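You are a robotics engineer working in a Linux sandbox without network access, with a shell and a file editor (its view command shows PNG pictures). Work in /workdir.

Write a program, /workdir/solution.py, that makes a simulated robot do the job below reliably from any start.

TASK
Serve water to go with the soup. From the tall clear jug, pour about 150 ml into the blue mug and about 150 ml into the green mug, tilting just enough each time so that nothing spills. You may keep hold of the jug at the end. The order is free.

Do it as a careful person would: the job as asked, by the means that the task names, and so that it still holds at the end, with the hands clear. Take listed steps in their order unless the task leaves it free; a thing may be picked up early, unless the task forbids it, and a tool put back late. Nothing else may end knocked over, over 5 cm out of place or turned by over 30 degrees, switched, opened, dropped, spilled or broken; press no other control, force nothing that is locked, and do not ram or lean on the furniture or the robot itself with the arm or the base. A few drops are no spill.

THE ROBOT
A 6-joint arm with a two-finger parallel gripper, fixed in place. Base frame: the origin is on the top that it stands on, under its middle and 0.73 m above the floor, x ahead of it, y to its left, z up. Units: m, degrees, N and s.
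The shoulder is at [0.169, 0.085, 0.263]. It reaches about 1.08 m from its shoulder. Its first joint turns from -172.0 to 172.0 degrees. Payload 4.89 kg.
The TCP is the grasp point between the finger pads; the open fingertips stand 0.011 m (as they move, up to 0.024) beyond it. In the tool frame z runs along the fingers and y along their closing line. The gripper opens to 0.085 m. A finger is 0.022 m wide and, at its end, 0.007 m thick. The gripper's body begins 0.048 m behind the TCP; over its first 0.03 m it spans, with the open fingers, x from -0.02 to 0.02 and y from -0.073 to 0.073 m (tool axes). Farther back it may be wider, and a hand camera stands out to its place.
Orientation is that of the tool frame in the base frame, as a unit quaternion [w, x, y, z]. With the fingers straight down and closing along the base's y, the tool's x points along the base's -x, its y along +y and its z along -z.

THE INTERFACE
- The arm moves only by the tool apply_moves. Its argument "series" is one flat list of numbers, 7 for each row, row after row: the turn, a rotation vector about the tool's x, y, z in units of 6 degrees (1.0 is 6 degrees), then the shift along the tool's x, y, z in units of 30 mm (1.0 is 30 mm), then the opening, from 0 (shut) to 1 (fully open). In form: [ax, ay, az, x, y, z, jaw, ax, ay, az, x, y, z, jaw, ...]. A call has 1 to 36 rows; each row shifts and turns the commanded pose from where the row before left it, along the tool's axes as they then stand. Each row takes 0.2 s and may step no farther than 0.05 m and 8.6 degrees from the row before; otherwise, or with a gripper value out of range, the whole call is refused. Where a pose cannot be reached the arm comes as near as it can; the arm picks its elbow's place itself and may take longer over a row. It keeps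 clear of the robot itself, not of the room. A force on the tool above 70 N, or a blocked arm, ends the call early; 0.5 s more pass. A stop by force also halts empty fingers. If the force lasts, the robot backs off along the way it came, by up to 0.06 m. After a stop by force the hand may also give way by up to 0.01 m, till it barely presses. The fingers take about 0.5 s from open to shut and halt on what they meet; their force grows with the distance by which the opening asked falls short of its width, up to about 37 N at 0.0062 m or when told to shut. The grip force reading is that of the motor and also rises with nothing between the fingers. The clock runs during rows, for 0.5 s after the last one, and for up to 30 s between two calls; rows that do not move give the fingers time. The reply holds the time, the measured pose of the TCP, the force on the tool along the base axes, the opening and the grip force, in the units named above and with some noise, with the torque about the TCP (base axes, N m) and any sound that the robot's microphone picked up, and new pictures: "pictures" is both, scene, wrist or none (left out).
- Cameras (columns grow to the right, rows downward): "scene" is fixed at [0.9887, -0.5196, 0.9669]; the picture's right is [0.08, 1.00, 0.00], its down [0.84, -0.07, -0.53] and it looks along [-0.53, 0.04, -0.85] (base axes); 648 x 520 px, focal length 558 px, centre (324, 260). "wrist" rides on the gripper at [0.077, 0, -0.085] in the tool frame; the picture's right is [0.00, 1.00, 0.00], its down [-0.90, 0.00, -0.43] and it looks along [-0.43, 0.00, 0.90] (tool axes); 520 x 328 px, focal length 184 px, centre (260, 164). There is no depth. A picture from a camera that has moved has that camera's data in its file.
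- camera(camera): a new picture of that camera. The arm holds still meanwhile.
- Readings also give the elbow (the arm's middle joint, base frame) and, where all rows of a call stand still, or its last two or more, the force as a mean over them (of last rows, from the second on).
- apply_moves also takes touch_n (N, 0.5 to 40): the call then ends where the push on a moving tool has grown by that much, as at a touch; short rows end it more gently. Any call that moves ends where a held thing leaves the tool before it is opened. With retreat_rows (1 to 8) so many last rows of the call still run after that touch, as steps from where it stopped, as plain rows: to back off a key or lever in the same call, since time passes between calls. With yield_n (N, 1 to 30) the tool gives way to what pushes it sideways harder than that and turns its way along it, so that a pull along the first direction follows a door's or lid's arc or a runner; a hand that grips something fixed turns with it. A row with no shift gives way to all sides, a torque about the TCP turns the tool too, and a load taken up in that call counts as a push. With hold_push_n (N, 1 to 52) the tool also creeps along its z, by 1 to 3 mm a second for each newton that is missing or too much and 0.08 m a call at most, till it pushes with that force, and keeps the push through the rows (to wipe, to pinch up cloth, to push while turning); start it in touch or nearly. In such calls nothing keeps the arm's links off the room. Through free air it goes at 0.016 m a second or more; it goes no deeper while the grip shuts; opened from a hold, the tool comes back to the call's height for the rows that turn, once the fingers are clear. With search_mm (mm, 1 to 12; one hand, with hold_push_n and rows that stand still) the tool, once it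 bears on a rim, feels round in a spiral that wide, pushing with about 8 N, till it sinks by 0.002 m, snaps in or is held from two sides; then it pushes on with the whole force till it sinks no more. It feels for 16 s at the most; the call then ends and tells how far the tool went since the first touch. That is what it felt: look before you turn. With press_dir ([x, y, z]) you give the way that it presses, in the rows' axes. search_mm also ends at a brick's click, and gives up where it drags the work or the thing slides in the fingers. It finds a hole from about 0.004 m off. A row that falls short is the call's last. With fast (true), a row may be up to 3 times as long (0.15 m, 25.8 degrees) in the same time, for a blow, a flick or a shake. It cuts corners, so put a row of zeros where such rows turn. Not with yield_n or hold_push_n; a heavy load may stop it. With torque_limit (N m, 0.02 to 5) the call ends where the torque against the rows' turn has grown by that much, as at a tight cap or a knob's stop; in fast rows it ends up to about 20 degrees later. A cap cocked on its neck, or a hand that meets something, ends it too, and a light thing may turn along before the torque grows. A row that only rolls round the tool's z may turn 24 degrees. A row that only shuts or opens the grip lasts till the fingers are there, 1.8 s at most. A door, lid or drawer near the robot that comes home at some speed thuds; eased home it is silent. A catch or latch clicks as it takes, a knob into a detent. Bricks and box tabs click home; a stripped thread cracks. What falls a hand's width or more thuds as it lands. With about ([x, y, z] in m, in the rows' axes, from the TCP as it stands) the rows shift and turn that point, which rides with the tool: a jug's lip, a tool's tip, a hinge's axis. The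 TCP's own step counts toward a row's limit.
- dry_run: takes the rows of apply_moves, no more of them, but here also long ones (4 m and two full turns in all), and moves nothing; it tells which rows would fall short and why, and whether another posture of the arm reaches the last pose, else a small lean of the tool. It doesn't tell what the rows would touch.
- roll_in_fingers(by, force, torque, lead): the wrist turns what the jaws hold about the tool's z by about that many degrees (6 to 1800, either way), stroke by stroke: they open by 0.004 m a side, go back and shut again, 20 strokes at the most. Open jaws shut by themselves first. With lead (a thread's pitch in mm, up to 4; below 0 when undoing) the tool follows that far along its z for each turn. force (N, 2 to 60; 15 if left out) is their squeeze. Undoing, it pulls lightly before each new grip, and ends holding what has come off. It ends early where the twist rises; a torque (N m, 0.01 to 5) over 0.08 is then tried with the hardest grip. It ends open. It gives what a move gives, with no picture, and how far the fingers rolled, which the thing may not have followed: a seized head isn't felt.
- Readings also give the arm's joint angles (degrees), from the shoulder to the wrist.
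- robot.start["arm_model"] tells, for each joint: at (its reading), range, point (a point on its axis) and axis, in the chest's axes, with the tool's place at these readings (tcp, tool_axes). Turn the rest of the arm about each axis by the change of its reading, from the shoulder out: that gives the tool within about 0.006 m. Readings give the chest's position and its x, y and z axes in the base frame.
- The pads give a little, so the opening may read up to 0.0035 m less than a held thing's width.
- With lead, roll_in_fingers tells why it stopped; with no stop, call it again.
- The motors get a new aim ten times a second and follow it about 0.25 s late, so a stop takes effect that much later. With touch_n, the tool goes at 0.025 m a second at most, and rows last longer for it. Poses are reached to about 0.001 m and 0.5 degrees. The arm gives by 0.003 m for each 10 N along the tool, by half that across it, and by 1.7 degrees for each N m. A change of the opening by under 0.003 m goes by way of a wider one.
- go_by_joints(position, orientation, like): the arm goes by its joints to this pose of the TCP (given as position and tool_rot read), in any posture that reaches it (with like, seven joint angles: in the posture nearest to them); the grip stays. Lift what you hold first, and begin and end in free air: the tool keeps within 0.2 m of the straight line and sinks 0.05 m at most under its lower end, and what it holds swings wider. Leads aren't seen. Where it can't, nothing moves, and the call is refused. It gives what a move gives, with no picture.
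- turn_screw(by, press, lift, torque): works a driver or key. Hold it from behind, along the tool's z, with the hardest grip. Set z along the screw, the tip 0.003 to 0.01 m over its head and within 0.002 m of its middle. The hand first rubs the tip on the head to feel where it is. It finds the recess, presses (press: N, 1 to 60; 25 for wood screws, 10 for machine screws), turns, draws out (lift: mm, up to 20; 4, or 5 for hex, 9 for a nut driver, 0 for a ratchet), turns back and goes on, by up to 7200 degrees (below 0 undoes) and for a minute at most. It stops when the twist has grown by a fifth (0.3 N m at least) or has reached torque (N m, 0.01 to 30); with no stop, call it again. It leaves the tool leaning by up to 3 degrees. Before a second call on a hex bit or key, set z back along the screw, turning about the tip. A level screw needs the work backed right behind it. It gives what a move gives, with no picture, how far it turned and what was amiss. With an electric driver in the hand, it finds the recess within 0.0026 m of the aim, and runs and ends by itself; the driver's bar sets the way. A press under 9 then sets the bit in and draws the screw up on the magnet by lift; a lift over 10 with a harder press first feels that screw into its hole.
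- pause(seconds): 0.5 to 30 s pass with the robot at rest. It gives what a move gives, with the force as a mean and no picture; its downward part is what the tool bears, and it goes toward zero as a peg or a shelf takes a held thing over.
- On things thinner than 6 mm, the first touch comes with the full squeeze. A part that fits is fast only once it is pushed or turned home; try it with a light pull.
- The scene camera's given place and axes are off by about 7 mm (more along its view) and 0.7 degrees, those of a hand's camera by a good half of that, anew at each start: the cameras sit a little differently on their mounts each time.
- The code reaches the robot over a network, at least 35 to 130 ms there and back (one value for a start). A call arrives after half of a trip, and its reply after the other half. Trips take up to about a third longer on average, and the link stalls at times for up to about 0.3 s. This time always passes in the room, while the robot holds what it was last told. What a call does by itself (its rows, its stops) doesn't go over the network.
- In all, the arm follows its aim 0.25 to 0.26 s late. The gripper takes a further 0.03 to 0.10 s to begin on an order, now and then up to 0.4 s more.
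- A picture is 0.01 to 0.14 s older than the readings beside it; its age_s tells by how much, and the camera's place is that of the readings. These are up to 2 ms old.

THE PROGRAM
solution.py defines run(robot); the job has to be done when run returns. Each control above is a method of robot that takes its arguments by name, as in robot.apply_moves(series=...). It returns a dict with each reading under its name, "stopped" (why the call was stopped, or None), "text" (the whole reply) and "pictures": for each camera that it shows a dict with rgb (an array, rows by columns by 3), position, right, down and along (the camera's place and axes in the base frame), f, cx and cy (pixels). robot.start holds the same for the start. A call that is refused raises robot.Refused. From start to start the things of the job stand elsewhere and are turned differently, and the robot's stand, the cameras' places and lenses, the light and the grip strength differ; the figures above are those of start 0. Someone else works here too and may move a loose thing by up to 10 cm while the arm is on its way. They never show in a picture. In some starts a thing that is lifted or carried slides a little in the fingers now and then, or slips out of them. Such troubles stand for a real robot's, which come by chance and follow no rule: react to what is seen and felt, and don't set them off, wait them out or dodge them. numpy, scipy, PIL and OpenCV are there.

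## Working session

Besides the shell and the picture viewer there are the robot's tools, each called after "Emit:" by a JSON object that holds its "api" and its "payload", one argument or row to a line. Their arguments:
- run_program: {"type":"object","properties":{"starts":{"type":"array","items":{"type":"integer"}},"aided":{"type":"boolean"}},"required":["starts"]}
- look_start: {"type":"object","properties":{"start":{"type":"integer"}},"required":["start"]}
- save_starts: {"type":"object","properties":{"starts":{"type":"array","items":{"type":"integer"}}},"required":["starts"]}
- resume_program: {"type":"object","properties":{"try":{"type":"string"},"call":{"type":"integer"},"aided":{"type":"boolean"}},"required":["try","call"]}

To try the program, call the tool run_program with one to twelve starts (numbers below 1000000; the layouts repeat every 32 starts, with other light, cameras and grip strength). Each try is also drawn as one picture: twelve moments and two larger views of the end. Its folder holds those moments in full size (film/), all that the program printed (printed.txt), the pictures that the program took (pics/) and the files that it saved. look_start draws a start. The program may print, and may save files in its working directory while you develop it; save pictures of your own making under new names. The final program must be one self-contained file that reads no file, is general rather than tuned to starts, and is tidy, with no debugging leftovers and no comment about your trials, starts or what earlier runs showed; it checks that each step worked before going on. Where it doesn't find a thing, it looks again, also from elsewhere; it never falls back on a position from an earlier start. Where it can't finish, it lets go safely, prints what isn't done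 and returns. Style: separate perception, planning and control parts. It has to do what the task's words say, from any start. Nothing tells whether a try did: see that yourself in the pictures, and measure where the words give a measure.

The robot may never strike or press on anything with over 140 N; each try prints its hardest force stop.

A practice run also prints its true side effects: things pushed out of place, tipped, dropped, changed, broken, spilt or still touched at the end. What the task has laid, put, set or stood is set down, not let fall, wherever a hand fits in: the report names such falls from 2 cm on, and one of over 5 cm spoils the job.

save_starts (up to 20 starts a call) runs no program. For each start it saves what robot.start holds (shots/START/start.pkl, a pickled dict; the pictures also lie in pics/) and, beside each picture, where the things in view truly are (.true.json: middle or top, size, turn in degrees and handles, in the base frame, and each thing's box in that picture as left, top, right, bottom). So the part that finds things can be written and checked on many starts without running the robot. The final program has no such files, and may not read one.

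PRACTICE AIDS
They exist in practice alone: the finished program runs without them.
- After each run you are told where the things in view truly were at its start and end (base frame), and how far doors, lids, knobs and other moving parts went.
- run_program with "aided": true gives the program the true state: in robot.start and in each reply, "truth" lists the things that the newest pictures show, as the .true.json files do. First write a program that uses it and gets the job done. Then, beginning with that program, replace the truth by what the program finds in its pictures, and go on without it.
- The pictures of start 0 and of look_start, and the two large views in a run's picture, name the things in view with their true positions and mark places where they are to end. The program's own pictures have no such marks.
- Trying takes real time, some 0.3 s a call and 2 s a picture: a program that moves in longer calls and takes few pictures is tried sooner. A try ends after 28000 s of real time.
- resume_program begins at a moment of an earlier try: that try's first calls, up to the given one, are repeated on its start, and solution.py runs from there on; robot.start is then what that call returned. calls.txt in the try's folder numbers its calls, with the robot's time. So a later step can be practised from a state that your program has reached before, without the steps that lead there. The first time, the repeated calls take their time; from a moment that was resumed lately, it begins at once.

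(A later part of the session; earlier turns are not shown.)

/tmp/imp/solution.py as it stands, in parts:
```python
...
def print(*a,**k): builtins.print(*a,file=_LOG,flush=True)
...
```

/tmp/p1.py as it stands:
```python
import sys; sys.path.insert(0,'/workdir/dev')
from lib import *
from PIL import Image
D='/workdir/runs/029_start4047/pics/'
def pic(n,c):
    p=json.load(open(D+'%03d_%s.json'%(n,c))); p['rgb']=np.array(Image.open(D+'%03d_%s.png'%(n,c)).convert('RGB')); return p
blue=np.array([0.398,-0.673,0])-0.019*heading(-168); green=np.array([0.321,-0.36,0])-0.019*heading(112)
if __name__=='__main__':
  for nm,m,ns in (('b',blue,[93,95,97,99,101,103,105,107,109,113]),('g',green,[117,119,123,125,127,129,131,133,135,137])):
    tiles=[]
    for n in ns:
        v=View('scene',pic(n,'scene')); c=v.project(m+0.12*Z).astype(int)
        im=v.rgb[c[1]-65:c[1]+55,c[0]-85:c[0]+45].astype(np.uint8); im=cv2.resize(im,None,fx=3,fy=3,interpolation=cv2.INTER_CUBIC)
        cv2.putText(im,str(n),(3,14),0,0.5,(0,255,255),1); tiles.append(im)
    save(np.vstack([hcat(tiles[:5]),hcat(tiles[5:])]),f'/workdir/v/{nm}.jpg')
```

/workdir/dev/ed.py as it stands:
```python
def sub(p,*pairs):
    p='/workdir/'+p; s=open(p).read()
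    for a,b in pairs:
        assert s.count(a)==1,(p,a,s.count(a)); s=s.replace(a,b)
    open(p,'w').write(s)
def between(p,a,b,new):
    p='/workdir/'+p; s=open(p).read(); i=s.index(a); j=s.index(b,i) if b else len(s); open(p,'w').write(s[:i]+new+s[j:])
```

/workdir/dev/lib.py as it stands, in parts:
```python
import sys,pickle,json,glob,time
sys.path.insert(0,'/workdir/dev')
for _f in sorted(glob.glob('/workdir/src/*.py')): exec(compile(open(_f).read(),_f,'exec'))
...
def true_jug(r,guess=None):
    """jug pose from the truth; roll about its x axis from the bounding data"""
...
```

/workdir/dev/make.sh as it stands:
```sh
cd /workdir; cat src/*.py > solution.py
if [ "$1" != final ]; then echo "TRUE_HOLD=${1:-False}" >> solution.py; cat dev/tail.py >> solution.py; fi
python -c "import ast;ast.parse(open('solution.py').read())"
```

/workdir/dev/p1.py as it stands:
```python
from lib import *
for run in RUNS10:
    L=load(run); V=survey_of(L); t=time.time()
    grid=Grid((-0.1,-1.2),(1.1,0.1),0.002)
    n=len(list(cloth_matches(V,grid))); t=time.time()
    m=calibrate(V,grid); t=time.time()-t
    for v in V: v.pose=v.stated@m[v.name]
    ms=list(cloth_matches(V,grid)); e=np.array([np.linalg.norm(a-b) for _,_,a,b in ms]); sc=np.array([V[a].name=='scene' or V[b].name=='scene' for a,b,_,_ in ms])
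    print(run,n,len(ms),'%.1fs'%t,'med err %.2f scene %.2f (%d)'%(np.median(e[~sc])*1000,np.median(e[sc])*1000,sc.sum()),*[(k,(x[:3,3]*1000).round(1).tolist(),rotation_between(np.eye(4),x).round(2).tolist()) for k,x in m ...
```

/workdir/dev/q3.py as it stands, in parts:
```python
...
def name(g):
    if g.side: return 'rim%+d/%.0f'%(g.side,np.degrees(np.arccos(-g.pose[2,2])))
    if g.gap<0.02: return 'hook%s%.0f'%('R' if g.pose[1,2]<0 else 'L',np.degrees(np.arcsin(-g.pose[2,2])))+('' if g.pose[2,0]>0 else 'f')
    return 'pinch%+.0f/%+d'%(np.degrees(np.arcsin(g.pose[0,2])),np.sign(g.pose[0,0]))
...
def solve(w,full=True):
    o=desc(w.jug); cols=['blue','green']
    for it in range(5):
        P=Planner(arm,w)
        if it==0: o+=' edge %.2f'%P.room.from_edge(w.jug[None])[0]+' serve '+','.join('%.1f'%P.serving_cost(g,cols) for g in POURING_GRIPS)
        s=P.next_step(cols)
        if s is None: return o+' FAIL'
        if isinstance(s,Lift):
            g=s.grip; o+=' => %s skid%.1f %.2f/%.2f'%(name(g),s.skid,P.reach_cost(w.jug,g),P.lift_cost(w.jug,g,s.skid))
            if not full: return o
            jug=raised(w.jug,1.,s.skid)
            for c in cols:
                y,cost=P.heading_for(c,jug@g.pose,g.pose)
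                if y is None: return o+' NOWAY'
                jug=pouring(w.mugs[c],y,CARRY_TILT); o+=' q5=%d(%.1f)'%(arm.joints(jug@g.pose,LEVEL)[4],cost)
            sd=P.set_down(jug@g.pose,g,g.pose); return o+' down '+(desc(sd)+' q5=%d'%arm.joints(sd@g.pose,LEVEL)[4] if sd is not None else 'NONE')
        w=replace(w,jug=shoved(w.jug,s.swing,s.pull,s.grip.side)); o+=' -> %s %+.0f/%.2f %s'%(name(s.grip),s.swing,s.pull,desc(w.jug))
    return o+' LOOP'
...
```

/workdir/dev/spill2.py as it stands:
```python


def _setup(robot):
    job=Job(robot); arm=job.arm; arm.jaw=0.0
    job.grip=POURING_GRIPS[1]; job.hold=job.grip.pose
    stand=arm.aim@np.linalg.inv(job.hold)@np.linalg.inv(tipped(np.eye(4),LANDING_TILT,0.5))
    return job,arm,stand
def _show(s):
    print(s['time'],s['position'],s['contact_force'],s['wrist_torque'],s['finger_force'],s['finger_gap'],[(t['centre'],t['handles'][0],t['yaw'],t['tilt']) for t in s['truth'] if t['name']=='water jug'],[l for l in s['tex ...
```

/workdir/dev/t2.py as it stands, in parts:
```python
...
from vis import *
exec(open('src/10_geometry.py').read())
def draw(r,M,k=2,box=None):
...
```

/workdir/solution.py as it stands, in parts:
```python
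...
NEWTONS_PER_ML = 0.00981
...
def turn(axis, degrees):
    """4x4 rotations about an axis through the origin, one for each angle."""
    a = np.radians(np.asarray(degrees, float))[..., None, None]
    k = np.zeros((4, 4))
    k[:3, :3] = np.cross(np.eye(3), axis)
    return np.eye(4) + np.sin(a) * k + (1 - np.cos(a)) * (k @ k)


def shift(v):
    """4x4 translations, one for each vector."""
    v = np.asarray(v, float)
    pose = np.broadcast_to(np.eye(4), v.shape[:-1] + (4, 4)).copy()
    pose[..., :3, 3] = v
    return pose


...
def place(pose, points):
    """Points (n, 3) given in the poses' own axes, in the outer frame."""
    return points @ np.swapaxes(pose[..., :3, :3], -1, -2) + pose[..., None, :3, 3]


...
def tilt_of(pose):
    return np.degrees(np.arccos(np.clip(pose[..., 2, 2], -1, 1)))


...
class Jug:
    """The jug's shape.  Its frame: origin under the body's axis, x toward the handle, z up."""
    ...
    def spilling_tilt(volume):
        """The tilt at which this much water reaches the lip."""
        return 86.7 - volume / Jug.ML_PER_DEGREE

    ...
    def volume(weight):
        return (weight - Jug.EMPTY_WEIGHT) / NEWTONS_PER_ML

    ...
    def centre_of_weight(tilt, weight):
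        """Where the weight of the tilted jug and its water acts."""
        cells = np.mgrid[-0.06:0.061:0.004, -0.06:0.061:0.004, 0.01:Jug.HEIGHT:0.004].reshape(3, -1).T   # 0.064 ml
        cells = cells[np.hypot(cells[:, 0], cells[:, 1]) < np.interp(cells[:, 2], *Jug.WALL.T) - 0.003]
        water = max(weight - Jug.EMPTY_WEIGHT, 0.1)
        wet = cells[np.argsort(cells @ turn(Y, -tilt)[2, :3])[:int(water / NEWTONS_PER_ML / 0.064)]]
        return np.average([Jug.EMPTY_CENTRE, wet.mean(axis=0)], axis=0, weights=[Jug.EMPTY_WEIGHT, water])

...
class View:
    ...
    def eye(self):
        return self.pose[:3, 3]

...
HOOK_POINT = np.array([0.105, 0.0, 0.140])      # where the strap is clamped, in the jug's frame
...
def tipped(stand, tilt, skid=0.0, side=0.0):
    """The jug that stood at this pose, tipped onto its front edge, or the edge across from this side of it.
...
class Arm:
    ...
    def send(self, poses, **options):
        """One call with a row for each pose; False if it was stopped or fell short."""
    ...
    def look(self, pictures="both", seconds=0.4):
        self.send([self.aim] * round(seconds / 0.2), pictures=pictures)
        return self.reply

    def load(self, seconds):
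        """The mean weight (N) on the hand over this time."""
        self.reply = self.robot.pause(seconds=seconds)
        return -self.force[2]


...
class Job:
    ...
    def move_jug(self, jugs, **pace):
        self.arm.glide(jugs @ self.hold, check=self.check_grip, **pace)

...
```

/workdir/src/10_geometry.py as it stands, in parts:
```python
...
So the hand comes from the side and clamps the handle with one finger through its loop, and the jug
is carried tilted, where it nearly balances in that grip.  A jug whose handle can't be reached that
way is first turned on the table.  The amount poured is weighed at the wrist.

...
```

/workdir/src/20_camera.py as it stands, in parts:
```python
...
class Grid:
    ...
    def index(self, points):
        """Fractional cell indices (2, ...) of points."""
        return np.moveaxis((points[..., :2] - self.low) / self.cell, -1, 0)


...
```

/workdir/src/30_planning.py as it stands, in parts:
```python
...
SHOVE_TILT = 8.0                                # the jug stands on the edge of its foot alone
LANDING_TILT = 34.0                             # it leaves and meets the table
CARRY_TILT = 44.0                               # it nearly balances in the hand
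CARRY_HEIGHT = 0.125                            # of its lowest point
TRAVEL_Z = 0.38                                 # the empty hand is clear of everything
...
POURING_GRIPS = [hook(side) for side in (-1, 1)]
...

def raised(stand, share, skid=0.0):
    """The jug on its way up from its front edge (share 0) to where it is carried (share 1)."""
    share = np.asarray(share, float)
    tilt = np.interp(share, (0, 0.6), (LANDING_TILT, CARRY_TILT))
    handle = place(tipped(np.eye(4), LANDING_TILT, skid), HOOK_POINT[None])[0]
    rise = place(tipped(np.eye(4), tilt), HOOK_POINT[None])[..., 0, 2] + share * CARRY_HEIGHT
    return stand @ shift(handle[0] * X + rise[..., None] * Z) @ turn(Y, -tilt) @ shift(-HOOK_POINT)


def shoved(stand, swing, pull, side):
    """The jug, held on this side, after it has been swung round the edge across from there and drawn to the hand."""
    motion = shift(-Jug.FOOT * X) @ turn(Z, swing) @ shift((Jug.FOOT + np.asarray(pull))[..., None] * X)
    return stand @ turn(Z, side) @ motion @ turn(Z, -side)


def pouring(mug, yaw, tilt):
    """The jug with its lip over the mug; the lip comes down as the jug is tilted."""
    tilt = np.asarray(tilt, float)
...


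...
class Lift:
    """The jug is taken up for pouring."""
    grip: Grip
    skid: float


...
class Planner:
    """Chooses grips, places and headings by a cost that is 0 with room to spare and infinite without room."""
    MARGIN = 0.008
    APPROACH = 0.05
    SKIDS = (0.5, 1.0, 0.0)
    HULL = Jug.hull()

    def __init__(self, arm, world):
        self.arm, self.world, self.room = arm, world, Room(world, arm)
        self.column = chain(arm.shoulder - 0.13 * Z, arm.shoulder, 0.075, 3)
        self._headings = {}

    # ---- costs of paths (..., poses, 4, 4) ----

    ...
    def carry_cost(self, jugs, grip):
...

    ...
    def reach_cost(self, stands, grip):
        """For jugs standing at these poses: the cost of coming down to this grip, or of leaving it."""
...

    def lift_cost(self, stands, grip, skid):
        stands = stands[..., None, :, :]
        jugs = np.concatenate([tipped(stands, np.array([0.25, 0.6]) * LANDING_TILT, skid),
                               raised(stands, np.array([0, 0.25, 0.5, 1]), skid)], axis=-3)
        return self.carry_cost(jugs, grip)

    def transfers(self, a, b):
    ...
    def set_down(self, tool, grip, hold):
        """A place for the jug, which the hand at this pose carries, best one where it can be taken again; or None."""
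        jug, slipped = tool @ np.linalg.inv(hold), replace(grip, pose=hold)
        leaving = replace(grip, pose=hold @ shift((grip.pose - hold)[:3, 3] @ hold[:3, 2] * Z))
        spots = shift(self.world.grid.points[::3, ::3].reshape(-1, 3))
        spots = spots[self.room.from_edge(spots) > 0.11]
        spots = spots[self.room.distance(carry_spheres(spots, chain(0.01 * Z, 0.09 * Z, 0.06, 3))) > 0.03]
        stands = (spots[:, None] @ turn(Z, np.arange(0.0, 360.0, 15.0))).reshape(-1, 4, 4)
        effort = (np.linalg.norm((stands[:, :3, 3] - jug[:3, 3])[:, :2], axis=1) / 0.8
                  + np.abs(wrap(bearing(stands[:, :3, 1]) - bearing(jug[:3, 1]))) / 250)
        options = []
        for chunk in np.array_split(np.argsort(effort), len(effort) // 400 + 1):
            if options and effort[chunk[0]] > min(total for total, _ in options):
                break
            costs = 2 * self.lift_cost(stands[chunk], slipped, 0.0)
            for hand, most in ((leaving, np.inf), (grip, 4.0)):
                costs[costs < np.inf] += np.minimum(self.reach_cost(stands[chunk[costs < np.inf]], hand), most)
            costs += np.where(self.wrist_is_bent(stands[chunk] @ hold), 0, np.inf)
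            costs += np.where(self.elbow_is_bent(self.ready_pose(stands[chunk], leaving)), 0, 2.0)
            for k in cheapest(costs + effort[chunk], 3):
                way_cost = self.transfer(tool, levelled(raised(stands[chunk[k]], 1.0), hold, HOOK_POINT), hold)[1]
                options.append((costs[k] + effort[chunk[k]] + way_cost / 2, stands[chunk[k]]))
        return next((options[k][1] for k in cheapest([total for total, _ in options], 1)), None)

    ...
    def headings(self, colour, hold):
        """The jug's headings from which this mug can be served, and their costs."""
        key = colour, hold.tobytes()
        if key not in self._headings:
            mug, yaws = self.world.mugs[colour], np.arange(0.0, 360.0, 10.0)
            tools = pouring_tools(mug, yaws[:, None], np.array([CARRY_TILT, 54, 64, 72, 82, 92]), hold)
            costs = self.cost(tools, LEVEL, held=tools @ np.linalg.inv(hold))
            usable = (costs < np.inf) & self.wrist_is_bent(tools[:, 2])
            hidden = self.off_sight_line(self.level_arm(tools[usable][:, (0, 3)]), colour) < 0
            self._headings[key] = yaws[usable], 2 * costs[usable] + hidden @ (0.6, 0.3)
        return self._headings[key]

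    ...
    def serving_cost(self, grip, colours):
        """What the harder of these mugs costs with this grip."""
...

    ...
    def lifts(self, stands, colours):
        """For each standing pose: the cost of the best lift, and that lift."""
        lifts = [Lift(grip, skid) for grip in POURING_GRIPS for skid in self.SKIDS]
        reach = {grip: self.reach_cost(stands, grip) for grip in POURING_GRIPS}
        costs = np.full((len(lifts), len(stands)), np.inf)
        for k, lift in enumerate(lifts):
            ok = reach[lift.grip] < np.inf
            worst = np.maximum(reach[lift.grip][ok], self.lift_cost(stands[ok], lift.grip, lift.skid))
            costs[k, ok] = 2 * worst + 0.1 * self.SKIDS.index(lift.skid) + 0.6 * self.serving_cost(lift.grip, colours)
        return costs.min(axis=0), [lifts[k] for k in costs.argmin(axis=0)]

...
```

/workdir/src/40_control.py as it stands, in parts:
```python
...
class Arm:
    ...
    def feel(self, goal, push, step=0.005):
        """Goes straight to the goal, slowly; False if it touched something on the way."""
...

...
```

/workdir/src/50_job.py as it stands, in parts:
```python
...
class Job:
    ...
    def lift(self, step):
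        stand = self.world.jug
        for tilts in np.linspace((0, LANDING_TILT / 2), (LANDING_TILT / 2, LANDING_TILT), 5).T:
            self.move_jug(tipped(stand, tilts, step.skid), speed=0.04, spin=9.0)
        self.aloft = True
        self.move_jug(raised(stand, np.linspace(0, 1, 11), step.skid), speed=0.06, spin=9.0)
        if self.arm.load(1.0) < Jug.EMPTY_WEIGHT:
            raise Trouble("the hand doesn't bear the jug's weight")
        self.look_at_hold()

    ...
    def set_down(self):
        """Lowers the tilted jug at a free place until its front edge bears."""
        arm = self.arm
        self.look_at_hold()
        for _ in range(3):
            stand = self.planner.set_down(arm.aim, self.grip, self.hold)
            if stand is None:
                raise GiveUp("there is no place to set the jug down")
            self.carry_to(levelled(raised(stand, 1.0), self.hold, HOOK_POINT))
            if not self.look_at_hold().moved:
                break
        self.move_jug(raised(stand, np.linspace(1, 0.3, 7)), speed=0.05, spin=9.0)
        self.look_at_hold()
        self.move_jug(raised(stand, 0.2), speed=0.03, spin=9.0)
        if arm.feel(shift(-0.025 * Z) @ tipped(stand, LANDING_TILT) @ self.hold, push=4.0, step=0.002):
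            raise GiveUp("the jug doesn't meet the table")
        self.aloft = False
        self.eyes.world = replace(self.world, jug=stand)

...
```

Emit:
{"api": "resume_program", "payload": {
  "try": "029_start4047",
  "call": 66,
  "aided": true
}}

```text
start 4047: the program ran to its end; ended at 150 s after 3 calls; force stops 0; side effects: water jug tipped; spilled 7 ml or g; water jug is still touched; something was spilt; picture: runs/040_start4047/film.png
truly, at the start (base frame, m): water jug middle [0.552, -0.555, 0.105], turned -113.0 degrees; mug middle [0.398, -0.673, 0.048], turned -168.0 degrees; mug middle [0.321, -0.36, 0.048], turned 112.0 degrees
truly, at the end (base frame, m): water jug middle [0.509, -0.483, 0.252], turned 179.0 degrees; mug middle [0.398, -0.673, 0.048], turned -168.0 degrees; mug middle [0.321, -0.36, 0.048], turned 112.0 degrees; soup bowl middle [0.23, -0.575, 0.028], turned 135.0 degrees; soup spoon middle [0.21, -0.557, 0.038], turned 132.0 degrees
147.3 [0.4776, -0.4748, 0.3338] [-0.1, 0.5, -14.2] [0.07, 0.27, 0.03] 33.5 0.0145 [([0.509, -0.483, 0.252], [0.473, -0.482, 0.33], 179.0, 45)] []
149.9 [0.4776, -0.4748, 0.3338] [0.7, -0.2, -14.1] [0.12, 0.33, 0.0] 33.3 0.0145 [([0.509, -0.483, 0.252], [0.473, -0.482, 0.33], 179.0, 45)] []
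```

```bash
cd /workdir; bash dev/make.sh final
```

```text
(no output)
```

```bash
cd /workdir; export OMP_NUM_THREADS=1; cat > /tmp/p7.py <<'E'
exec(open('/tmp/p1.py').read().split("if __name__")[0])
for vol in (600,450,300):
    w=Jug.EMPTY_WEIGHT+vol*NEWTONS_PER_ML
    print(vol,'spill %.0f'%Jug.spilling_tilt(vol),[(t,round(float(w*(turn(Y,-t)[0,:3]@(Jug.centre_of_weight(t,w)-HOOK_POINT+0.0075*X))),2)) for t in range(34,80,4)])
for run in ['031_start4047','031_start4008','031_start4204','031_start4274']:
    L=load(run); o=[]
    for r in L:
        if r.get('aloft') and r.get('pictures') and any(t['name']=='water jug' for t in r['truth']):
            J=true_jug(r); o.append('%.0f/%.0f:%.2f'%(tilt_of(J),Jug.volume(-r['mean force'][2]),np.array(r['wrist_torque'])@J[:3,1]))
    print(run,*o[:5],*o[10:15],*o[-3:])
E
python /tmp/p7.py; bash dev/make.sh final; cat dev/spill2.py >> solution.py; cat > dev/spill3.py <<'E'
def _hung(stand,tilt,height):
    handle=place(tipped(np.eye(4),tilt,0.5),HOOK_POINT[None])[0]
    return stand@shift(handle+height*Z)@turn(Y,-tilt)@shift(-HOOK_POINT)
def run(robot):
    job,arm,stand=_setup(robot)
    job.move_jug(tipped(stand,np.linspace(34,TILT,5),0.5),speed=0.04,spin=9.0); _show(arm.look('scene'))
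    job.move_jug(_hung(stand,TILT,0.125),speed=0.06); _show(arm.look('scene')); _show(arm.look('scene',2))
E
echo TILT=54 >> solution.py; cat dev/spill3.py >> solution.py
```

```text
600 spill 69 [(34, -0.54), (38, -0.44), (42, -0.34), (46, -0.23), (50, -0.13), (54, -0.03), (58, 0.07), (62, 0.16), (66, 0.26), (70, 0.34), (74, 0.42), (78, 0.49)]
450 spill 73 [(34, -0.49), (38, -0.4), (42, -0.31), (46, -0.22), (50, -0.13), (54, -0.03), (58, 0.06), (62, 0.15), (66, 0.23), (70, 0.32), (74, 0.39), (78, 0.46)]
300 spill 78 [(34, -0.45), (38, -0.37), (42, -0.29), (46, -0.21), (50, -0.12), (54, -0.04), (58, 0.04), (62, 0.12), (66, 0.2), (70, 0.28), (74, 0.35), (78, 0.42)]
031_start4047 44/600:-0.32 44/558:-0.35 64/599:0.17 65/588:0.27 67/585:0.26 74/453:0.37 45/404:-0.24 45/422:-0.27 68/436:0.22 72/425:0.34 43/269:-0.28 44/291:-0.26 40/274:-0.37
031_start4008 44/600:-0.33 44/576:-0.31 64/597:0.21 66/612:0.25 67/595:0.25 73/456:0.40 44/427:-0.31 44/479:-0.29 68/436:0.29 72/461:0.35 45/272:-0.24 45/310:-0.24 39/278:-0.37
031_start4204 44/610:-0.34 44/604:-0.34 64/617:0.19 66/599:0.25 67/604:0.27 74/453:0.40 45/428:-0.30 45/424:-0.26 70/440:0.30 72/449:0.31 46/280:-0.21 45/325:-0.27 40/252:-0.38
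031_start4274 42/593:-0.35 43/618:-0.33 64/622:0.22 66/609:0.25 67/591:0.29 44/449:-0.29 44/460:-0.27 68/434:0.25 70/456:0.34 71/475:0.34 45/286:-0.23 45/280:-0.25 40/301:-0.36
```

Emit:
{"api": "resume_program", "payload": {
  "try": "029_start4047",
  "call": 66,
  "aided": true
}}

```text
start 4047: the program ran to its end; ended at 155 s after 5 calls; force stops 0; side effects: water jug tipped; water jug is still touched; picture: runs/041_start4047/film.png
truly, at the start (base frame, m): water jug middle [0.552, -0.555, 0.105], turned -113.0 degrees; mug middle [0.398, -0.673, 0.048], turned -168.0 degrees; mug middle [0.321, -0.36, 0.048], turned 112.0 degrees
truly, at the end (base frame, m): water jug middle [0.534, -0.48, 0.248], turned -179.0 degrees; mug middle [0.398, -0.673, 0.048], turned -168.0 degrees; mug middle [0.321, -0.36, 0.048], turned 112.0 degrees; soup bowl middle [0.23, -0.575, 0.028], turned 135.0 degrees; soup spoon middle [0.21, -0.557, 0.038], turned 132.0 degrees
147.4 [0.5137, -0.4755, 0.2096] [1.1, -0.9, -6.8] [0.03, 0.0, 0.02] 33.1 0.0151 [([0.534, -0.481, 0.124], [0.507, -0.482, 0.205], -179.0, 52)] []
152.5 [0.5152, -0.4749, 0.3338] [0.8, -0.2, -14.1] [0.07, 0.07, 0.0] 32.4 0.0151 [([0.534, -0.48, 0.248], [0.508, -0.482, 0.329], -179.0, 53)] []
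155.1 [0.5152, -0.4749, 0.3338] [0.9, 0.4, -13.8] [0.07, 0.11, 0.01] 32.8 0.0151 [([0.534, -0.48, 0.248], [0.508, -0.482, 0.329], -179.0, 53)] []
```

```bash
cd /workdir; bash dev/make.sh final; cat dev/spill2.py >> solution.py; echo TILT=54 >> solution.py; cat dev/spill3.py >> solution.py; cat > dev/spill4.py <<'E'
def run(robot):
    job,arm,stand=_setup(robot)
    job.move_jug(tipped(stand,np.linspace(34,TILT,5),0.5),speed=0.04,spin=9.0); _show(arm.look('scene'))
    last=None
    for h in (0.01,0.02,0.03,0.05,0.08,0.125):
        arm.send([_hung(stand,TILT,h)@job.hold],pictures='scene'); _show(arm.reply)
        for k in range(8):
            r=robot.camera(camera='scene')
            now=[(t['centre'],t['yaw'],t['tilt']) for t in r.get('truth',[]) if t['name']=='water jug']
            if now!=last: print('   ',r.get('time'),r.get('finger_gap'),r.get('finger_force'),now)
            last=now
E
cat dev/spill4.py >> solution.py
```

```text
(no output)
```

Emit:
{"api": "resume_program", "payload": {
  "try": "029_start4047",
  "call": 66,
  "aided": true
}}

```text
start 4047: the program ran to its end; ended at 155 s after 56 calls; force stops 0; side effects: water jug tipped; water jug is still touched; picture: runs/042_start4047/film.png
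truly, at the start (base frame, m): water jug middle [0.552, -0.555, 0.105], turned -113.0 degrees; mug middle [0.398, -0.673, 0.048], turned -168.0 degrees; mug middle [0.321, -0.36, 0.048], turned 112.0 degrees
truly, at the end (base frame, m): water jug middle [0.534, -0.483, 0.249], turned 178.0 degrees; mug middle [0.398, -0.673, 0.048], turned -168.0 degrees; mug middle [0.321, -0.36, 0.048], turned 112.0 degrees; soup bowl middle [0.23, -0.575, 0.028], turned 135.0 degrees; soup spoon middle [0.21, -0.557, 0.038], turned 132.0 degrees
147.4 [0.514, -0.4754, 0.2097] [2.3, -1.1, -5.6] [-0.02, -0.24, 0.03] 33.1 0.0151 [([0.535, -0.481, 0.124], [0.507, -0.482, 0.205], -179.0, 52)] []
148.2 [0.5133, -0.4752, 0.2168] [0.2, -0.8, -14.2] [0.02, 0.14, 0.01] 32.8 0.0151 [([0.533, -0.48, 0.131], [0.506, -0.482, 0.212], -179.0, 53)] []
    None None None [([0.532, -0.48, 0.131], -179.0, 53)]
    None None None [([0.532, -0.48, 0.132], -179.0, 53)]
    None None None [([0.533, -0.48, 0.132], -179.0, 53)]
    None None None [([0.533, -0.48, 0.132], -179.0, 52)]
    None None None [([0.533, -0.48, 0.133], -179.0, 52)]
    None None None [([0.533, -0.48, 0.132], -179.0, 53)]
149.6 [0.5139, -0.4758, 0.2284] [1.6, -0.8, -15.0] [0.07, 0.05, -0.01] 9.7 0.0321 [([0.538, -0.483, 0.135], [0.512, -0.481, 0.217], 177.0, 53)] []
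    None None None [([0.535, -0.483, 0.139], 178.0, 52)]
    None None None [([0.533, -0.483, 0.141], 178.0, 52)]
151.0 [0.5137, -0.4753, 0.2395] [-0.2, -0.1, -14.5] [0.09, 0.17, 0.02] 32.6 0.0147 [([0.533, -0.482, 0.154], [0.507, -0.482, 0.235], 179.0, 53)] []
    None None None [([0.533, -0.483, 0.154], 178.0, 52)]
    None None None [([0.533, -0.483, 0.154], 179.0, 52)]
    None None None [([0.533, -0.483, 0.154], 178.0, 52)]
    None None None [([0.533, -0.483, 0.153], 178.0, 52)]
152.2 [0.5138, -0.475, 0.2592] [0.1, -1.0, -14.7] [0.03, 0.15, -0.03] 33.2 0.0147 [([0.533, -0.483, 0.173], [0.506, -0.482, 0.254], 178.0, 52)] []
    None None None [([0.533, -0.483, 0.173], 178.0, 52)]
    None None None [([0.533, -0.482, 0.173], 178.0, 52)]
    None None None [([0.533, -0.483, 0.173], 178.0, 52)]
153.5 [0.5162, -0.475, 0.2888] [-0.2, -0.4, -13.6] [0.0, 0.13, -0.07] 32.5 0.0147 [([0.535, -0.483, 0.203], [0.509, -0.481, 0.284], 178.0, 52)] []
    None None None [([0.535, -0.483, 0.202], 178.0, 52)]
    None None None [([0.535, -0.482, 0.202], 178.0, 52)]
    None None None [([0.535, -0.482, 0.203], 178.0, 52)]
    None None None [([0.535, -0.483, 0.203], 178.0, 52)]
    None None None [([0.536, -0.483, 0.203], 178.0, 52)]
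    None None None [([0.535, -0.483, 0.203], 178.0, 52)]
154.9 [0.5145, -0.4751, 0.3349] [-0.3, 0.5, -14.1] [0.21, 0.06, 0.0] 32.9 0.0147 [([0.534, -0.483, 0.249], [0.507, -0.482, 0.33], 178.0, 52)] []
    None None None [([0.534, -0.483, 0.249], 178.0, 52)]
    None None None [([0.534, -0.483, 0.25], 178.0, 52)]
    None None None [([0.534, -0.483, 0.249], 178.0, 52)]
```

```bash
cd /workdir && export OMP_NUM_THREADS=1; mkdir -p /tmp/src_v5 && cp src/*.py /tmp/src_v5/; cat > /tmp/e9.py <<'E'
import sys; sys.path.insert(0,'/workdir/dev')
from ed import *
sub('src/10_geometry.py',
('''is carried tilted, where it nearly balances in that grip.  A jug whose handle can't be reached that
way is first turned on the table.  The amount poured is weighed at the wrist.''',
'''is carried at the tilt at which it balances on that finger, so that it neither falls nor swings if the
grip gives.  A jug whose handle can't be reached that way is first turned on the table.  The amount
poured is weighed at the wrist.'''))
sub('src/30_planning.py',
('''LANDING_TILT = 34.0                             # it leaves and meets the table
CARRY_TILT = 44.0                               # it nearly balances in the hand
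''','''CARRY_TILT = 54.0                               # it balances on the lower finger
'''),
('''def raised(stand, share, skid=0.0):
    """The jug on its way up from its front edge (share 0) to where it is carried (share 1)."""
    share = np.asarray(share, float)
    tilt = np.interp(share, (0, 0.6), (LANDING_TILT, CARRY_TILT))
    handle = place(tipped(np.eye(4), LANDING_TILT, skid), HOOK_POINT[None])[0]
''','''def raised(stand, share, skid=0.0, first_tilt=CARRY_TILT):
    """The jug on its way up from its front edge (share 0) to where it is carried (share 1)."""
    share = np.asarray(share, float)
    tilt = np.interp(share, (0, 0.8), (first_tilt, CARRY_TILT))
    handle = place(tipped(np.eye(4), first_tilt, skid), HOOK_POINT[None])[0]
'''),
('''    """The jug is taken up for pouring."""
    grip: Grip
    skid: float
''','''    """The jug is tipped onto its front edge, up to its balance if there is room, and taken up for pouring."""
    grip: Grip
    skid: float
    tilt: float
'''),
('''    SKIDS = (0.5, 1.0, 0.0)
''','''    SKIDS = {0.5: 0.0, 0.75: 0.05, 0.25: 0.05, 1.0: 0.1, 0.0: 0.2}      # with their costs
    LIFT_TILTS = {CARRY_TILT: 0.0, 45.0: 0.7, 34.0: 1.6}
'''),
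('''    def lift_cost(self, stands, grip, skid):
        stands = stands[..., None, :, :]
        jugs = np.concatenate([tipped(stands, np.array([0.25, 0.6]) * LANDING_TILT, skid),
                               raised(stands, np.array([0, 0.25, 0.5, 1]), skid)], axis=-3)
        return self.carry_cost(jugs, grip)
''','''    def lift_cost(self, stands, lift):
        stands = stands[..., None, :, :]
        jugs = np.concatenate([tipped(stands, np.array([0.15, 0.4, 0.7]) * lift.tilt, lift.skid),
                               raised(stands, np.array([0, 0.25, 0.5, 1]), lift.skid, lift.tilt)], axis=-3)
        return self.carry_cost(jugs, lift.grip)
'''),
('self.lift_cost(stands[chunk], slipped, 0.0)','self.lift_cost(stands[chunk], Lift(slipped, 0.0, CARRY_TILT))'),
('[CARRY_TILT, 54, 64, 72, 82, 92]','[CARRY_TILT, 59, 64, 72, 82, 92]'),
('''        lifts = [Lift(grip, skid) for grip in POURING_GRIPS for skid in self.SKIDS]
''','''        lifts = [Lift(*way) for way in itertools.product(POURING_GRIPS, self.SKIDS, self.LIFT_TILTS)]
'''),
('''self.lift_cost(stands[ok], lift.grip, lift.skid))
            costs[k, ok] = 2 * worst + 0.1 * self.SKIDS.index(lift.skid) + 0.6 * self.serving_cost(lift.grip, colours)
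''','''self.lift_cost(stands[ok], lift))
            costs[k, ok] = 2 * worst + extra
'''),
('''            ok = reach[lift.grip] < np.inf
''','''            extra = self.SKIDS[lift.skid] + self.LIFT_TILTS[lift.tilt] + 0.6 * self.serving_cost(lift.grip, colours)
            ok = 2 * reach[lift.grip] + extra < costs.min(axis=0)
'''))
sub('src/50_job.py',
('''        for tilts in np.linspace((0, LANDING_TILT / 2), (LANDING_TILT / 2, LANDING_TILT), 5).T:
            self.move_jug(tipped(stand, tilts, step.skid), speed=0.04, spin=9.0)
        self.aloft = True
        self.move_jug(raised(stand, np.linspace(0, 1, 11), step.skid), speed=0.06, spin=9.0)
''','''        for thirds in np.linspace((0, 1, 2), (1, 2, 3), 5).T:
            self.move_jug(tipped(stand, thirds / 3 * step.tilt, step.skid), speed=0.04, spin=9.0)
        self.aloft = True
        self.move_jug(raised(stand, np.linspace(0, 1, 11), step.skid, step.tilt), speed=0.06, spin=9.0)
'''),
('self.move_jug(raised(stand, np.linspace(1, 0.3, 7)), speed=0.05, spin=9.0)','self.move_jug(raised(stand, (1.0, 0.3)), speed=0.05, spin=9.0)'),
('arm.feel(shift(-0.025 * Z) @ tipped(stand, LANDING_TILT) @ self.hold, push=4.0, step=0.002)','arm.feel(raised(stand, -0.2) @ self.hold, push=4.0, step=0.0015)'))
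sub('dev/q3.py',
("' => %s skid%.1f %.2f/%.2f'%(name(g),s.skid,P.reach_cost(w.jug,g),P.lift_cost(w.jug,g,s.skid))","' => %s skid%.2f T%d %.2f/%.2f'%(name(g),s.skid,s.tilt,P.reach_cost(w.jug,g),P.lift_cost(w.jug,s))"),
("raised(w.jug,1.,s.skid)","raised(w.jug,1.,s.skid,s.tilt)"))
E
python /tmp/e9.py; grep -n LANDING src/*.py; cp /tmp/rl_a.txt /tmp/rl_a0.txt; cp /tmp/rl_b.txt /tmp/rl_b0.txt; cd dev; (timeout 550 python rl.py $(seq -28 -1) $(seq 100 139) > /tmp/rl_a.txt 2>&1 &); timeout 550 python rl.py $(seq 0 69) > /tmp/rl_b.txt 2>&1; sleep 20; cat /tmp/rl_a.txt /tmp/rl_b.txt | grep -c down; grep -h -E "FAIL|NONE|NOWAY|LOOP|Error" /tmp/rl_a.txt /tmp/rl_b.txt; cat /tmp/rl_[ab].txt | grep -o -E "skid[0-9.]+ T[0-9]+" | sort | uniq -c; for f in "/tmp/rl_a0.txt /tmp/rl_b0.txt" "/tmp/rl_a.txt /tmp/rl_b.txt"; do cat $f | grep -o -e '->' | wc -l; done; head -28 /tmp/rl_a.txt | cut -c1-220
```

```text
138
      6 skid0.25 T54
    109 skid0.50 T54
     15 skid0.75 T54
      8 skid1.00 T54
142
142
-28 D1.01 rel  86 edge 0.08 serve 0.0,0.0 -> hookR42f +0/0.04 D1.01 rel  84 => hookR-0 skid0.50 T54 0.01/0.00 q5=-29(0.2) q5=-61(0.2) down D0.34 rel-109 q5=103 015_start11 1s
-27 D0.82 rel-168 edge 0.34 serve 0.0,0.0 -> rim-55/30 +0/0.08 D0.77 rel-172 -> rim-125/30 -80/0.00 D0.79 rel 112 -> pinch+0/-1 -10/0.00 D0.80 rel 102 => hookR-0 skid0.50 T54 0.60/0.69 q5=-117(0.2) q5=-111(0.2) down D0.8
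-26 D0.82 rel-160 edge 0.31 serve 0.0,0.0 -> pinch+22/+1 -140/0.00 D0.89 rel  56 => hookR-0 skid0.25 T54 0.00/0.02 q5=-113(0.3) q5=-117(0.2) down D0.87 rel  78 q5=-103 015_start23 2s
-25 D0.94 rel 165 edge 0.09 serve 0.6,0.1 -> pinch-15/+1 -10/0.00 D0.94 rel 155 => hookR-0 skid1.00 T54 0.00/0.00 q5=-48(0.6) q5=149(1.8) down D0.75 rel  69 q5=-115 015_start5 1s
-24 D0.89 rel  76 edge 0.19 serve 0.8,0.3 => hookR-0 skid0.50 T54 0.00/0.00 q5=-114(0.2) q5=115(1.8) down D0.73 rel 134 q5=-18 016_start131 1s
-23 D0.84 rel 105 edge 0.29 serve 0.0,0.0 -> pinch+0/-1 +20/0.00 D0.82 rel 126 -> pinch+0/-1 +0/0.02 D0.81 rel 125 => hookR-0 skid0.75 T54 0.00/0.00 q5=-115(0.2) q5=-106(0.2) down D0.88 rel  64 q5=-121 016_start132 3s
-22 D0.96 rel  65 edge 0.14 serve 0.2,0.1 => hookR-0 skid0.50 T54 0.01/0.00 q5=-114(0.5) q5=108(1.2) down D0.79 rel 137 q5=-17 016_start134 1s
-21 D0.77 rel 118 edge 0.36 serve 0.0,0.0 -> pinch+0/-1 -10/0.00 D0.78 rel 108 => hookR-0 skid1.00 T54 0.00/0.00 q5=-108(0.3) q5=-119(0.4) down D0.78 rel  74 q5=-109 016_start135 1s
-20 D0.87 rel  32 edge 0.15 serve 0.4,0.9 -> pinch+22/-1 +30/0.00 D0.86 rel  61 => hookR-0 skid0.50 T54 0.00/0.00 q5=-118(0.2) q5=-122(0.5) down D0.75 rel  76 q5=-107 016_start137 1s
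-19 D0.82 rel-118 edge 0.14 serve 0.9,0.1 -> pinch+12/-1 +60/0.00 D0.87 rel -58 => hookL-0 skid0.50 T54 0.01/0.00 q5=-19(0.2) q5=41(1.1) down D0.82 rel -46 q5=-16 016_start138 1s
-18 D0.84 rel -36 edge 0.08 serve 0.0,inf -> pinch+12/-1 -30/0.00 D0.82 rel -65 -> pinch+12/-1 +0/0.08 D0.85 rel -60 -> pinch+12/+1 -150/0.00 D0.79 rel 145 => hookR-0 skid0.50 T54 0.00/0.00 q5=-17(0.6) q5=134(1.0) down D
-17 D0.87 rel   9 edge 0.19 serve 0.1,0.1 -> pinch+22/-1 +60/0.00 D0.84 rel  66 => hookR-0 skid0.50 T54 0.00/0.00 q5=-105(0.2) q5=-83(0.3) down D0.81 rel  62 q5=-124 016_start142 1s
-16 D0.73 rel -66 edge 0.16 serve 0.0,0.9 -> pinch+0/-1 -10/0.00 D0.72 rel -76 => hookL-0 skid0.50 T54 0.22/0.00 q5=-23(1.2) q5=47(0.7) down D0.71 rel -75 q5=-41 016_start143 3s
-15 D1.00 rel -66 edge 0.09 serve 0.1,0.0 -> hookL42f -30/0.00 D0.98 rel -96 => hookL-0 skid0.50 T54 0.00/0.00 q5=-50(0.1) q5=19(0.6) down D0.63 rel -90 q5=-54 016_start145 1s
-14 D0.82 rel  47 edge 0.13 serve 0.1,0.4 -> pinch+0/-1 +20/0.00 D0.81 rel  67 => hookR-0 skid0.50 T54 0.00/0.00 q5=-49(0.2) q5=-114(0.8) down D0.80 rel  76 q5=-106 016_start147 1s
-13 D0.75 rel-159 edge 0.30 serve 0.4,0.1 -> pinch+0/-1 +20/0.00 D0.76 rel-138 => hookL-0 skid0.50 T54 0.08/0.00 q5=-115(0.2) q5=25(0.8) down D0.56 rel -77 q5=-31 016_start148 1s
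-12 D0.91 rel  55 edge 0.13 serve 0.7,0.1 => hookR-0 skid0.25 T54 0.02/0.09 q5=-119(0.4) q5=-129(1.2) down D0.87 rel  61 q5=-124 017_start150 1s
-11 D0.70 rel 159 edge 0.14 serve inf,1.0 -> pinch+0/+1 +80/0.00 D0.72 rel-116 => hookL-0 skid0.50 T54 0.35/0.00 q5=-30(0.3) q5=90(2.0) down D0.73 rel -85 q5=-55 017_start152 4s
-10 D0.77 rel -92 edge 0.07 serve 0.6,0.4 -> pinch+0/-1 +0/0.10 D0.77 rel -85 => hookL-0 skid0.50 T54 0.06/0.00 q5=106(1.1) q5=102(0.5) down D0.74 rel-136 q5=-132 017_start153 1s
 -9 D0.93 rel 117 edge 0.17 serve 0.1,0.1 -> hookR42f -40/0.00 D0.96 rel  77 => hookR-0 skid0.75 T54 0.00/0.00 q5=-119(0.3) q5=-119(0.3) down D0.84 rel  79 q5=-101 017_start154 1s
 -8 D0.74 rel -19 edge 0.07 serve 0.9,0.1 -> pinch+0/-1 -110/0.00 D0.66 rel-127 => hookL-0 skid0.50 T54 0.00/0.00 q5=-125(0.3) q5=40(1.0) down D0.64 rel-134 q5=-128 017_start156 2s
 -7 D0.82 rel  79 edge 0.23 serve 0.1,0.1 -> pinch+0/-1 +0/0.12 D0.85 rel  71 => hookR-0 skid0.50 T54 0.01/0.00 q5=-121(0.3) q5=-24(0.5) down D0.83 rel  60 q5=-126 017_start157 1s
 -6 D0.98 rel -81 edge 0.09 serve 1.6,1.0 -> hookL42f -50/0.00 D0.94 rel-132 => hookL-0 skid0.50 T54 0.45/0.09 q5=-51(1.2) q5=55(0.9) down D0.65 rel-121 q5=-106 017_start158 2s
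 -5 D0.89 rel 137 edge 0.17 serve 0.1,0.1 -> pinch-30/-1 -30/0.00 D0.91 rel 106 => hookR-0 skid0.50 T54 0.00/0.00 q5=-100(0.3) q5=-112(0.3) down D0.86 rel  75 q5=-107 017_start159 1s
 -4 D0.96 rel  65 edge 0.14 serve 0.1,0.0 => hookR-0 skid0.50 T54 0.01/0.00 q5=-114(0.4) q5=108(1.2) down D0.56 rel-132 q5=78 019_start166 1s
 -3 D0.87 rel  31 edge 0.16 serve 0.4,0.9 -> pinch+22/-1 +30/0.00 D0.86 rel  60 => hookR-0 skid0.50 T54 0.00/0.00 q5=-119(0.2) q5=-123(0.6) down D0.77 rel  75 q5=-108 019_start169 1s
 -2 D0.87 rel   9 edge 0.19 serve 0.1,0.3 -> pinch+22/-1 +60/0.00 D0.84 rel  66 => hookR-0 skid0.50 T54 0.00/0.00 q5=-119(0.2) q5=-85(0.3) down D0.78 rel  62 q5=-124 019_start174 1s
 -1 D0.82 rel-160 edge 0.31 serve 0.0,0.0 -> pinch+22/+1 -140/0.00 D0.89 rel  56 => hookR-0 skid0.25 T54 0.00/0.02 q5=-114(0.3) q5=-118(0.2) down D0.87 rel  78 q5=-103 019_start183 1s
```

```bash
cd /workdir && export OMP_NUM_THREADS=1; cat > /tmp/e10.py <<'E'
import sys; sys.path.insert(0,'/workdir/dev')
from ed import *
between('src/30_planning.py','def raised(','def shoved(','''def raised(stand, share, skid=0.0):
    """The jug on its way up from its front edge (share 0) to where it is carried (share 1)."""
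    return shift(np.asarray(share, float)[..., None] * CARRY_HEIGHT * Z) @ tipped(stand, CARRY_TILT, skid)


''')
sub('src/30_planning.py',
('''    """The jug is tipped onto its front edge, up to its balance if there is room, and taken up for pouring."""
    grip: Grip
    skid: float
    tilt: float
''','''    """The jug is tipped on its front edge until it balances, and taken up for pouring."""
    grip: Grip
    skid: float
'''),
('''    SKIDS = {0.5: 0.0, 0.75: 0.05, 0.25: 0.05, 1.0: 0.1, 0.0: 0.2}      # with their costs
    LIFT_TILTS = {CARRY_TILT: 0.0, 45.0: 0.7, 34.0: 1.6}
''','''    SKIDS = (0.5, 0.25, 0.75, 0.0, 1.0)     # the best first
'''),
('''    def lift_cost(self, stands, lift):
        stands = stands[..., None, :, :]
        jugs = np.concatenate([tipped(stands, np.array([0.15, 0.4, 0.7]) * lift.tilt, lift.skid),
                               raised(stands, np.array([0, 0.25, 0.5, 1]), lift.skid, lift.tilt)], axis=-3)
        return self.carry_cost(jugs, lift.grip)
''','''    def lift_cost(self, stands, grip, skid):
        stands = stands[..., None, :, :]
        jugs = np.concatenate([tipped(stands, np.array([0.15, 0.4, 0.7]) * CARRY_TILT, skid),
                               raised(stands, np.array([0, 0.25, 0.5, 1]), skid)], axis=-3)
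        return self.carry_cost(jugs, grip)
'''),
('self.lift_cost(stands[chunk], Lift(slipped, 0.0, CARRY_TILT))','self.lift_cost(stands[chunk], slipped, 0.0)'),
('''        lifts = [Lift(*way) for way in itertools.product(POURING_GRIPS, self.SKIDS, self.LIFT_TILTS)]
''','''        lifts = [Lift(grip, skid) for grip in POURING_GRIPS for skid in self.SKIDS]
'''),
('self.lift_cost(stands[ok], lift))','self.lift_cost(stands[ok], lift.grip, lift.skid))'),
('extra = self.SKIDS[lift.skid] + self.LIFT_TILTS[lift.tilt] + 0.6','extra = 0.05 * self.SKIDS.index(lift.skid) + 0.6'))
sub('src/50_job.py',
('thirds / 3 * step.tilt','thirds / 3 * CARRY_TILT'),
('raised(stand, np.linspace(0, 1, 11), step.skid, step.tilt), speed=0.06, spin=9.0)','raised(stand, 1.0, step.skid), speed=0.06)'))
sub('dev/q3.py',
("' => %s skid%.2f T%d %.2f/%.2f'%(name(g),s.skid,s.tilt,P.reach_cost(w.jug,g),P.lift_cost(w.jug,s))","' => %s skid%.2f %.2f/%.2f'%(name(g),s.skid,P.reach_cost(w.jug,g),P.lift_cost(w.jug,g,s.skid))"),
("raised(w.jug,1.,s.skid,s.tilt)","raised(w.jug,1.,s.skid)"))
E
python /tmp/e10.py; bash dev/make.sh False; cd dev; (nohup python rl.py $(seq -28 -1) $(seq 0 299) > /tmp/rl_a.txt 2>&1 &); sleep 25; cut -c1-200 /tmp/rl_a.txt | head -3
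```

```text
-28 D1.01 rel  86 edge 0.08 serve 0.0,0.0 -> hookR42f +0/0.04 D1.01 rel  84 => hookR-0 skid0.50 0.01/0.00 q5=-29(0.2) q5=-61(0.2) down D0.34 rel-109 q5=103 015_start11 1s
-27 D0.82 rel-168 edge 0.34 serve 0.0,0.0 -> rim+125/30 -50/0.00 D0.78 rel 143 -> pinch+0/-1 -60/0.00 D0.83 rel  82 -> pinch+12/-1 +0/0.16 D0.87 rel  71 -> pinch+12/-1 -10/0.00 D0.88 rel  61 => hookR-
-26 D0.82 rel-160 edge 0.31 serve 0.0,0.0 -> pinch+22/+1 -140/0.00 D0.89 rel  56 => hookR-0 skid0.25 0.00/0.02 q5=-113(0.3) q5=-117(0.2) down D0.87 rel  78 q5=-103 015_start23 2s
```

Emit:
{"api": "run_program", "payload": {
  "starts": [4047,1346,4316,3138,2117,2392,2356,3070],
  "aided": true
}}

```text
start 4047: the program ran to its end; ended at 459 s after 154 calls; force stops 0; side effects: none; picture: runs/043_start4047/film.png
truly, at the start (base frame, m): water jug middle [0.552, -0.555, 0.105], turned -113.0 degrees; mug middle [0.398, -0.673, 0.048], turned -168.0 degrees; mug middle [0.321, -0.36, 0.048], turned 112.0 degrees
truly, at the end (base frame, m): water jug middle [0.546, -0.504, 0.105], turned -167.0 degrees; mug middle [0.398, -0.673, 0.048], turned -168.0 degrees; mug middle [0.321, -0.36, 0.048], turned 112.0 degrees; soup bowl middle [0.23, -0.575, 0.028], turned 135.0 degrees; soup spoon middle [0.21, -0.557, 0.038], turned 132.0 degrees
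144 165

start 1346: the program ran to its end; ended at 730 s after 243 calls; force stops 0; side effects: none; picture: runs/043_start1346/film.png
truly, at the start (base frame, m): water jug middle [0.641, -0.669, 0.105], turned 50.0 degrees; mug middle [0.311, -0.444, 0.048], turned -54.0 degrees; mug middle [0.18, -0.273, 0.048], turned -25.0 degrees
truly, at the end (base frame, m): water jug middle [0.505, -0.466, 0.105], turned 61.0 degrees; mug middle [0.311, -0.444, 0.048], turned -54.0 degrees; mug middle [0.18, -0.273, 0.048], turned -25.0 degrees
152 146

start 4316: the program ran to its end; ended at 486 s after 154 calls; force stops 0; side effects: none; picture: runs/043_start4316/film.png
truly, at the start (base frame, m): water jug middle [0.64, -0.494, 0.105], turned -59.0 degrees; mug middle [0.505, -0.638, 0.048], turned 124.0 degrees; mug middle [0.282, -0.239, 0.048], turned 57.0 degrees
truly, at the end (base frame, m): water jug middle [0.463, -0.405, 0.105], turned -125.0 degrees; mug middle [0.505, -0.638, 0.048], turned 124.0 degrees; mug middle [0.282, -0.239, 0.048], turned 57.0 degrees; soup spoon middle [0.175, -0.521, 0.038], turned 132.0 degrees; soup bowl middle [0.195, -0.54, 0.028], turned 135.0 degrees
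161 142

start 3138: the program ran to its end; ended at 428 s after 129 calls; force stops 0; side effects: none; picture: runs/043_start3138/film.png
truly, at the start (base frame, m): water jug middle [0.641, -0.669, 0.105], turned 50.0 degrees; mug middle [0.311, -0.444, 0.048], turned -54.0 degrees; mug middle [0.18, -0.273, 0.048], turned -25.0 degrees
truly, at the end (base frame, m): water jug middle [0.512, -0.473, 0.105], turned 62.0 degrees; mug middle [0.311, -0.444, 0.048], turned -54.0 degrees; mug middle [0.18, -0.273, 0.048], turned -25.0 degrees
156 145

start 2117: the program ran to its end; ended at 641 s after 214 calls; force stops 0; side effects: none; picture: runs/043_start2117/film.png
truly, at the start (base frame, m): water jug middle [0.719, -0.636, 0.105], turned 121.0 degrees; mug middle [0.414, -0.479, 0.048], turned -31.0 degrees; mug middle [0.24, -0.159, 0.048], turned -130.0 degrees
truly, at the end (base frame, m): water jug middle [0.336, -0.298, 0.105], turned -164.0 degrees; mug middle [0.414, -0.479, 0.048], turned -31.0 degrees; mug middle [0.24, -0.159, 0.048], turned -130.0 degrees; soup spoon middle [0.175, -0.521, 0.038], turned 132.0 degrees; soup bowl middle [0.195, -0.54, 0.028], turned 135.0 degrees; bread slice middle [0.067, -0.437, 0.039]; bread slice middle [0.091, -0.47, 0.03]; bread plate middle [0.085, -0.432, 0.019], turned 135.0 degrees; bread slice middle [0.035, -0.422, 0.029]
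144 137

start 2392: the program ran to its end; ended at 489 s after 160 calls; force stops 0; side effects: none; picture: runs/043_start2392/film.png
truly, at the start (base frame, m): water jug middle [0.507, -0.508, 0.105], turned 110.0 degrees; mug middle [0.427, -0.322, 0.048], turned 124.0 degrees; mug middle [0.172, -0.29, 0.048], turned -140.0 degrees; marrow piece middle [0.014, -0.582, 0.094], turned 135.0 degrees; marrow piece middle [0.023, -0.599, 0.093], turned 135.0 degrees; marrow piece middle [0.069, -0.612, 0.094], turned 135.0 degrees; pumpkin piece middle [-0.023, -0.606, 0.092], turned 135.0 degrees; bottle cap middle [-0.146, -0.627, 0.143], turned 131.0 degrees; tomato piece middle [0.041, -0.627, 0.091], turned 135.0 degrees; tomato piece middle [-0.006, -0.629, 0.092], turned 135.0 degrees; onion piece middle [-0.029, -0.638, 0.093], turned 135.0 degrees; marrow piece middle [-0.003, -0.654, 0.095], turned 135.0 degrees; tomato piece middle [0.045, -0.658, 0.095], turned 135.0 degrees; marrow piece middle [0.085, -0.65, 0.094], turned 135.0 degrees; green pepper piece middle [0.069, -0.657, 0.094], turned 135.0 degrees; cabbage piece middle [-0.023, -0.66, 0.095], turned 135.0 degrees
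truly, at the end (base frame, m): water jug middle [0.383, -0.49, 0.105], turned 179.0 degrees; mug middle [0.427, -0.322, 0.048], turned 124.0 degrees; mug middle [0.172, -0.29, 0.048], turned -140.0 degrees; soup spoon middle [0.21, -0.627, 0.038], turned 132.0 degrees; bread slice middle [0.103, -0.543, 0.039]; marrow piece middle [0.069, -0.612, 0.094], turned 135.0 degrees; bread slice middle [0.126, -0.576, 0.03]; soup bowl middle [0.23, -0.646, 0.028], turned 135.0 degrees; marrow piece middle [0.085, -0.65, 0.094], turned 135.0 degrees; bread plate middle [0.12, -0.538, 0.019], turned 135.0 degrees; bread slice middle [0.071, -0.528, 0.029]; green pepper piece middle [0.069, -0.657, 0.094], turned 135.0 degrees; marrow piece middle [0.09, -0.673, 0.093], turned 135.0 degrees; marrow piece middle [0.023, -0.599, 0.093], turned 135.0 degrees; marrow piece middle [0.014, -0.582, 0.094], turned 135.0 degrees; tomato piece middle [0.041, -0.627, 0.091], turned 135.0 degrees
152 146

start 2356: the program ran to its end; ended at 517 s after 160 calls; force stops 0; side effects: none; picture: runs/043_start2356/film.png
truly, at the start (base frame, m): water jug middle [0.441, -0.624, 0.105], turned 143.0 degrees; mug middle [0.601, -0.448, 0.048], turned 125.0 degrees; mug middle [0.311, -0.255, 0.048], turned 160.0 degrees
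truly, at the end (base frame, m): water jug middle [0.68, -0.663, 0.105], turned -107.0 degrees; mug middle [0.601, -0.448, 0.048], turned 125.0 degrees; mug middle [0.311, -0.255, 0.048], turned 160.0 degrees; tumbler middle [0.46, -0.813, 0.046], turned 135.0 degrees
155 150

start 3070: the program ran to its end; ended at 459 s after 157 calls; force stops 0; side effects: none; picture: runs/043_start3070/film.png
truly, at the start (base frame, m): water jug middle [0.704, -0.749, 0.105], turned -129.0 degrees; mug middle [0.475, -0.666, 0.048], turned -142.0 degrees; mug middle [0.209, -0.305, 0.048], turned 156.0 degrees
truly, at the end (base frame, m): water jug middle [0.447, -0.437, 0.105], turned -165.0 degrees; mug middle [0.475, -0.666, 0.048], turned -142.0 degrees; mug middle [0.209, -0.305, 0.048], turned 156.0 degrees; soup spoon middle [0.21, -0.557, 0.038], turned 132.0 degrees; soup bowl middle [0.23, -0.575, 0.028], turned 135.0 degrees; bread slice middle [0.103, -0.473, 0.039]; bread slice middle [0.126, -0.505, 0.03]; bread plate middle [0.12, -0.467, 0.019], turned 135.0 degrees
137 138
```

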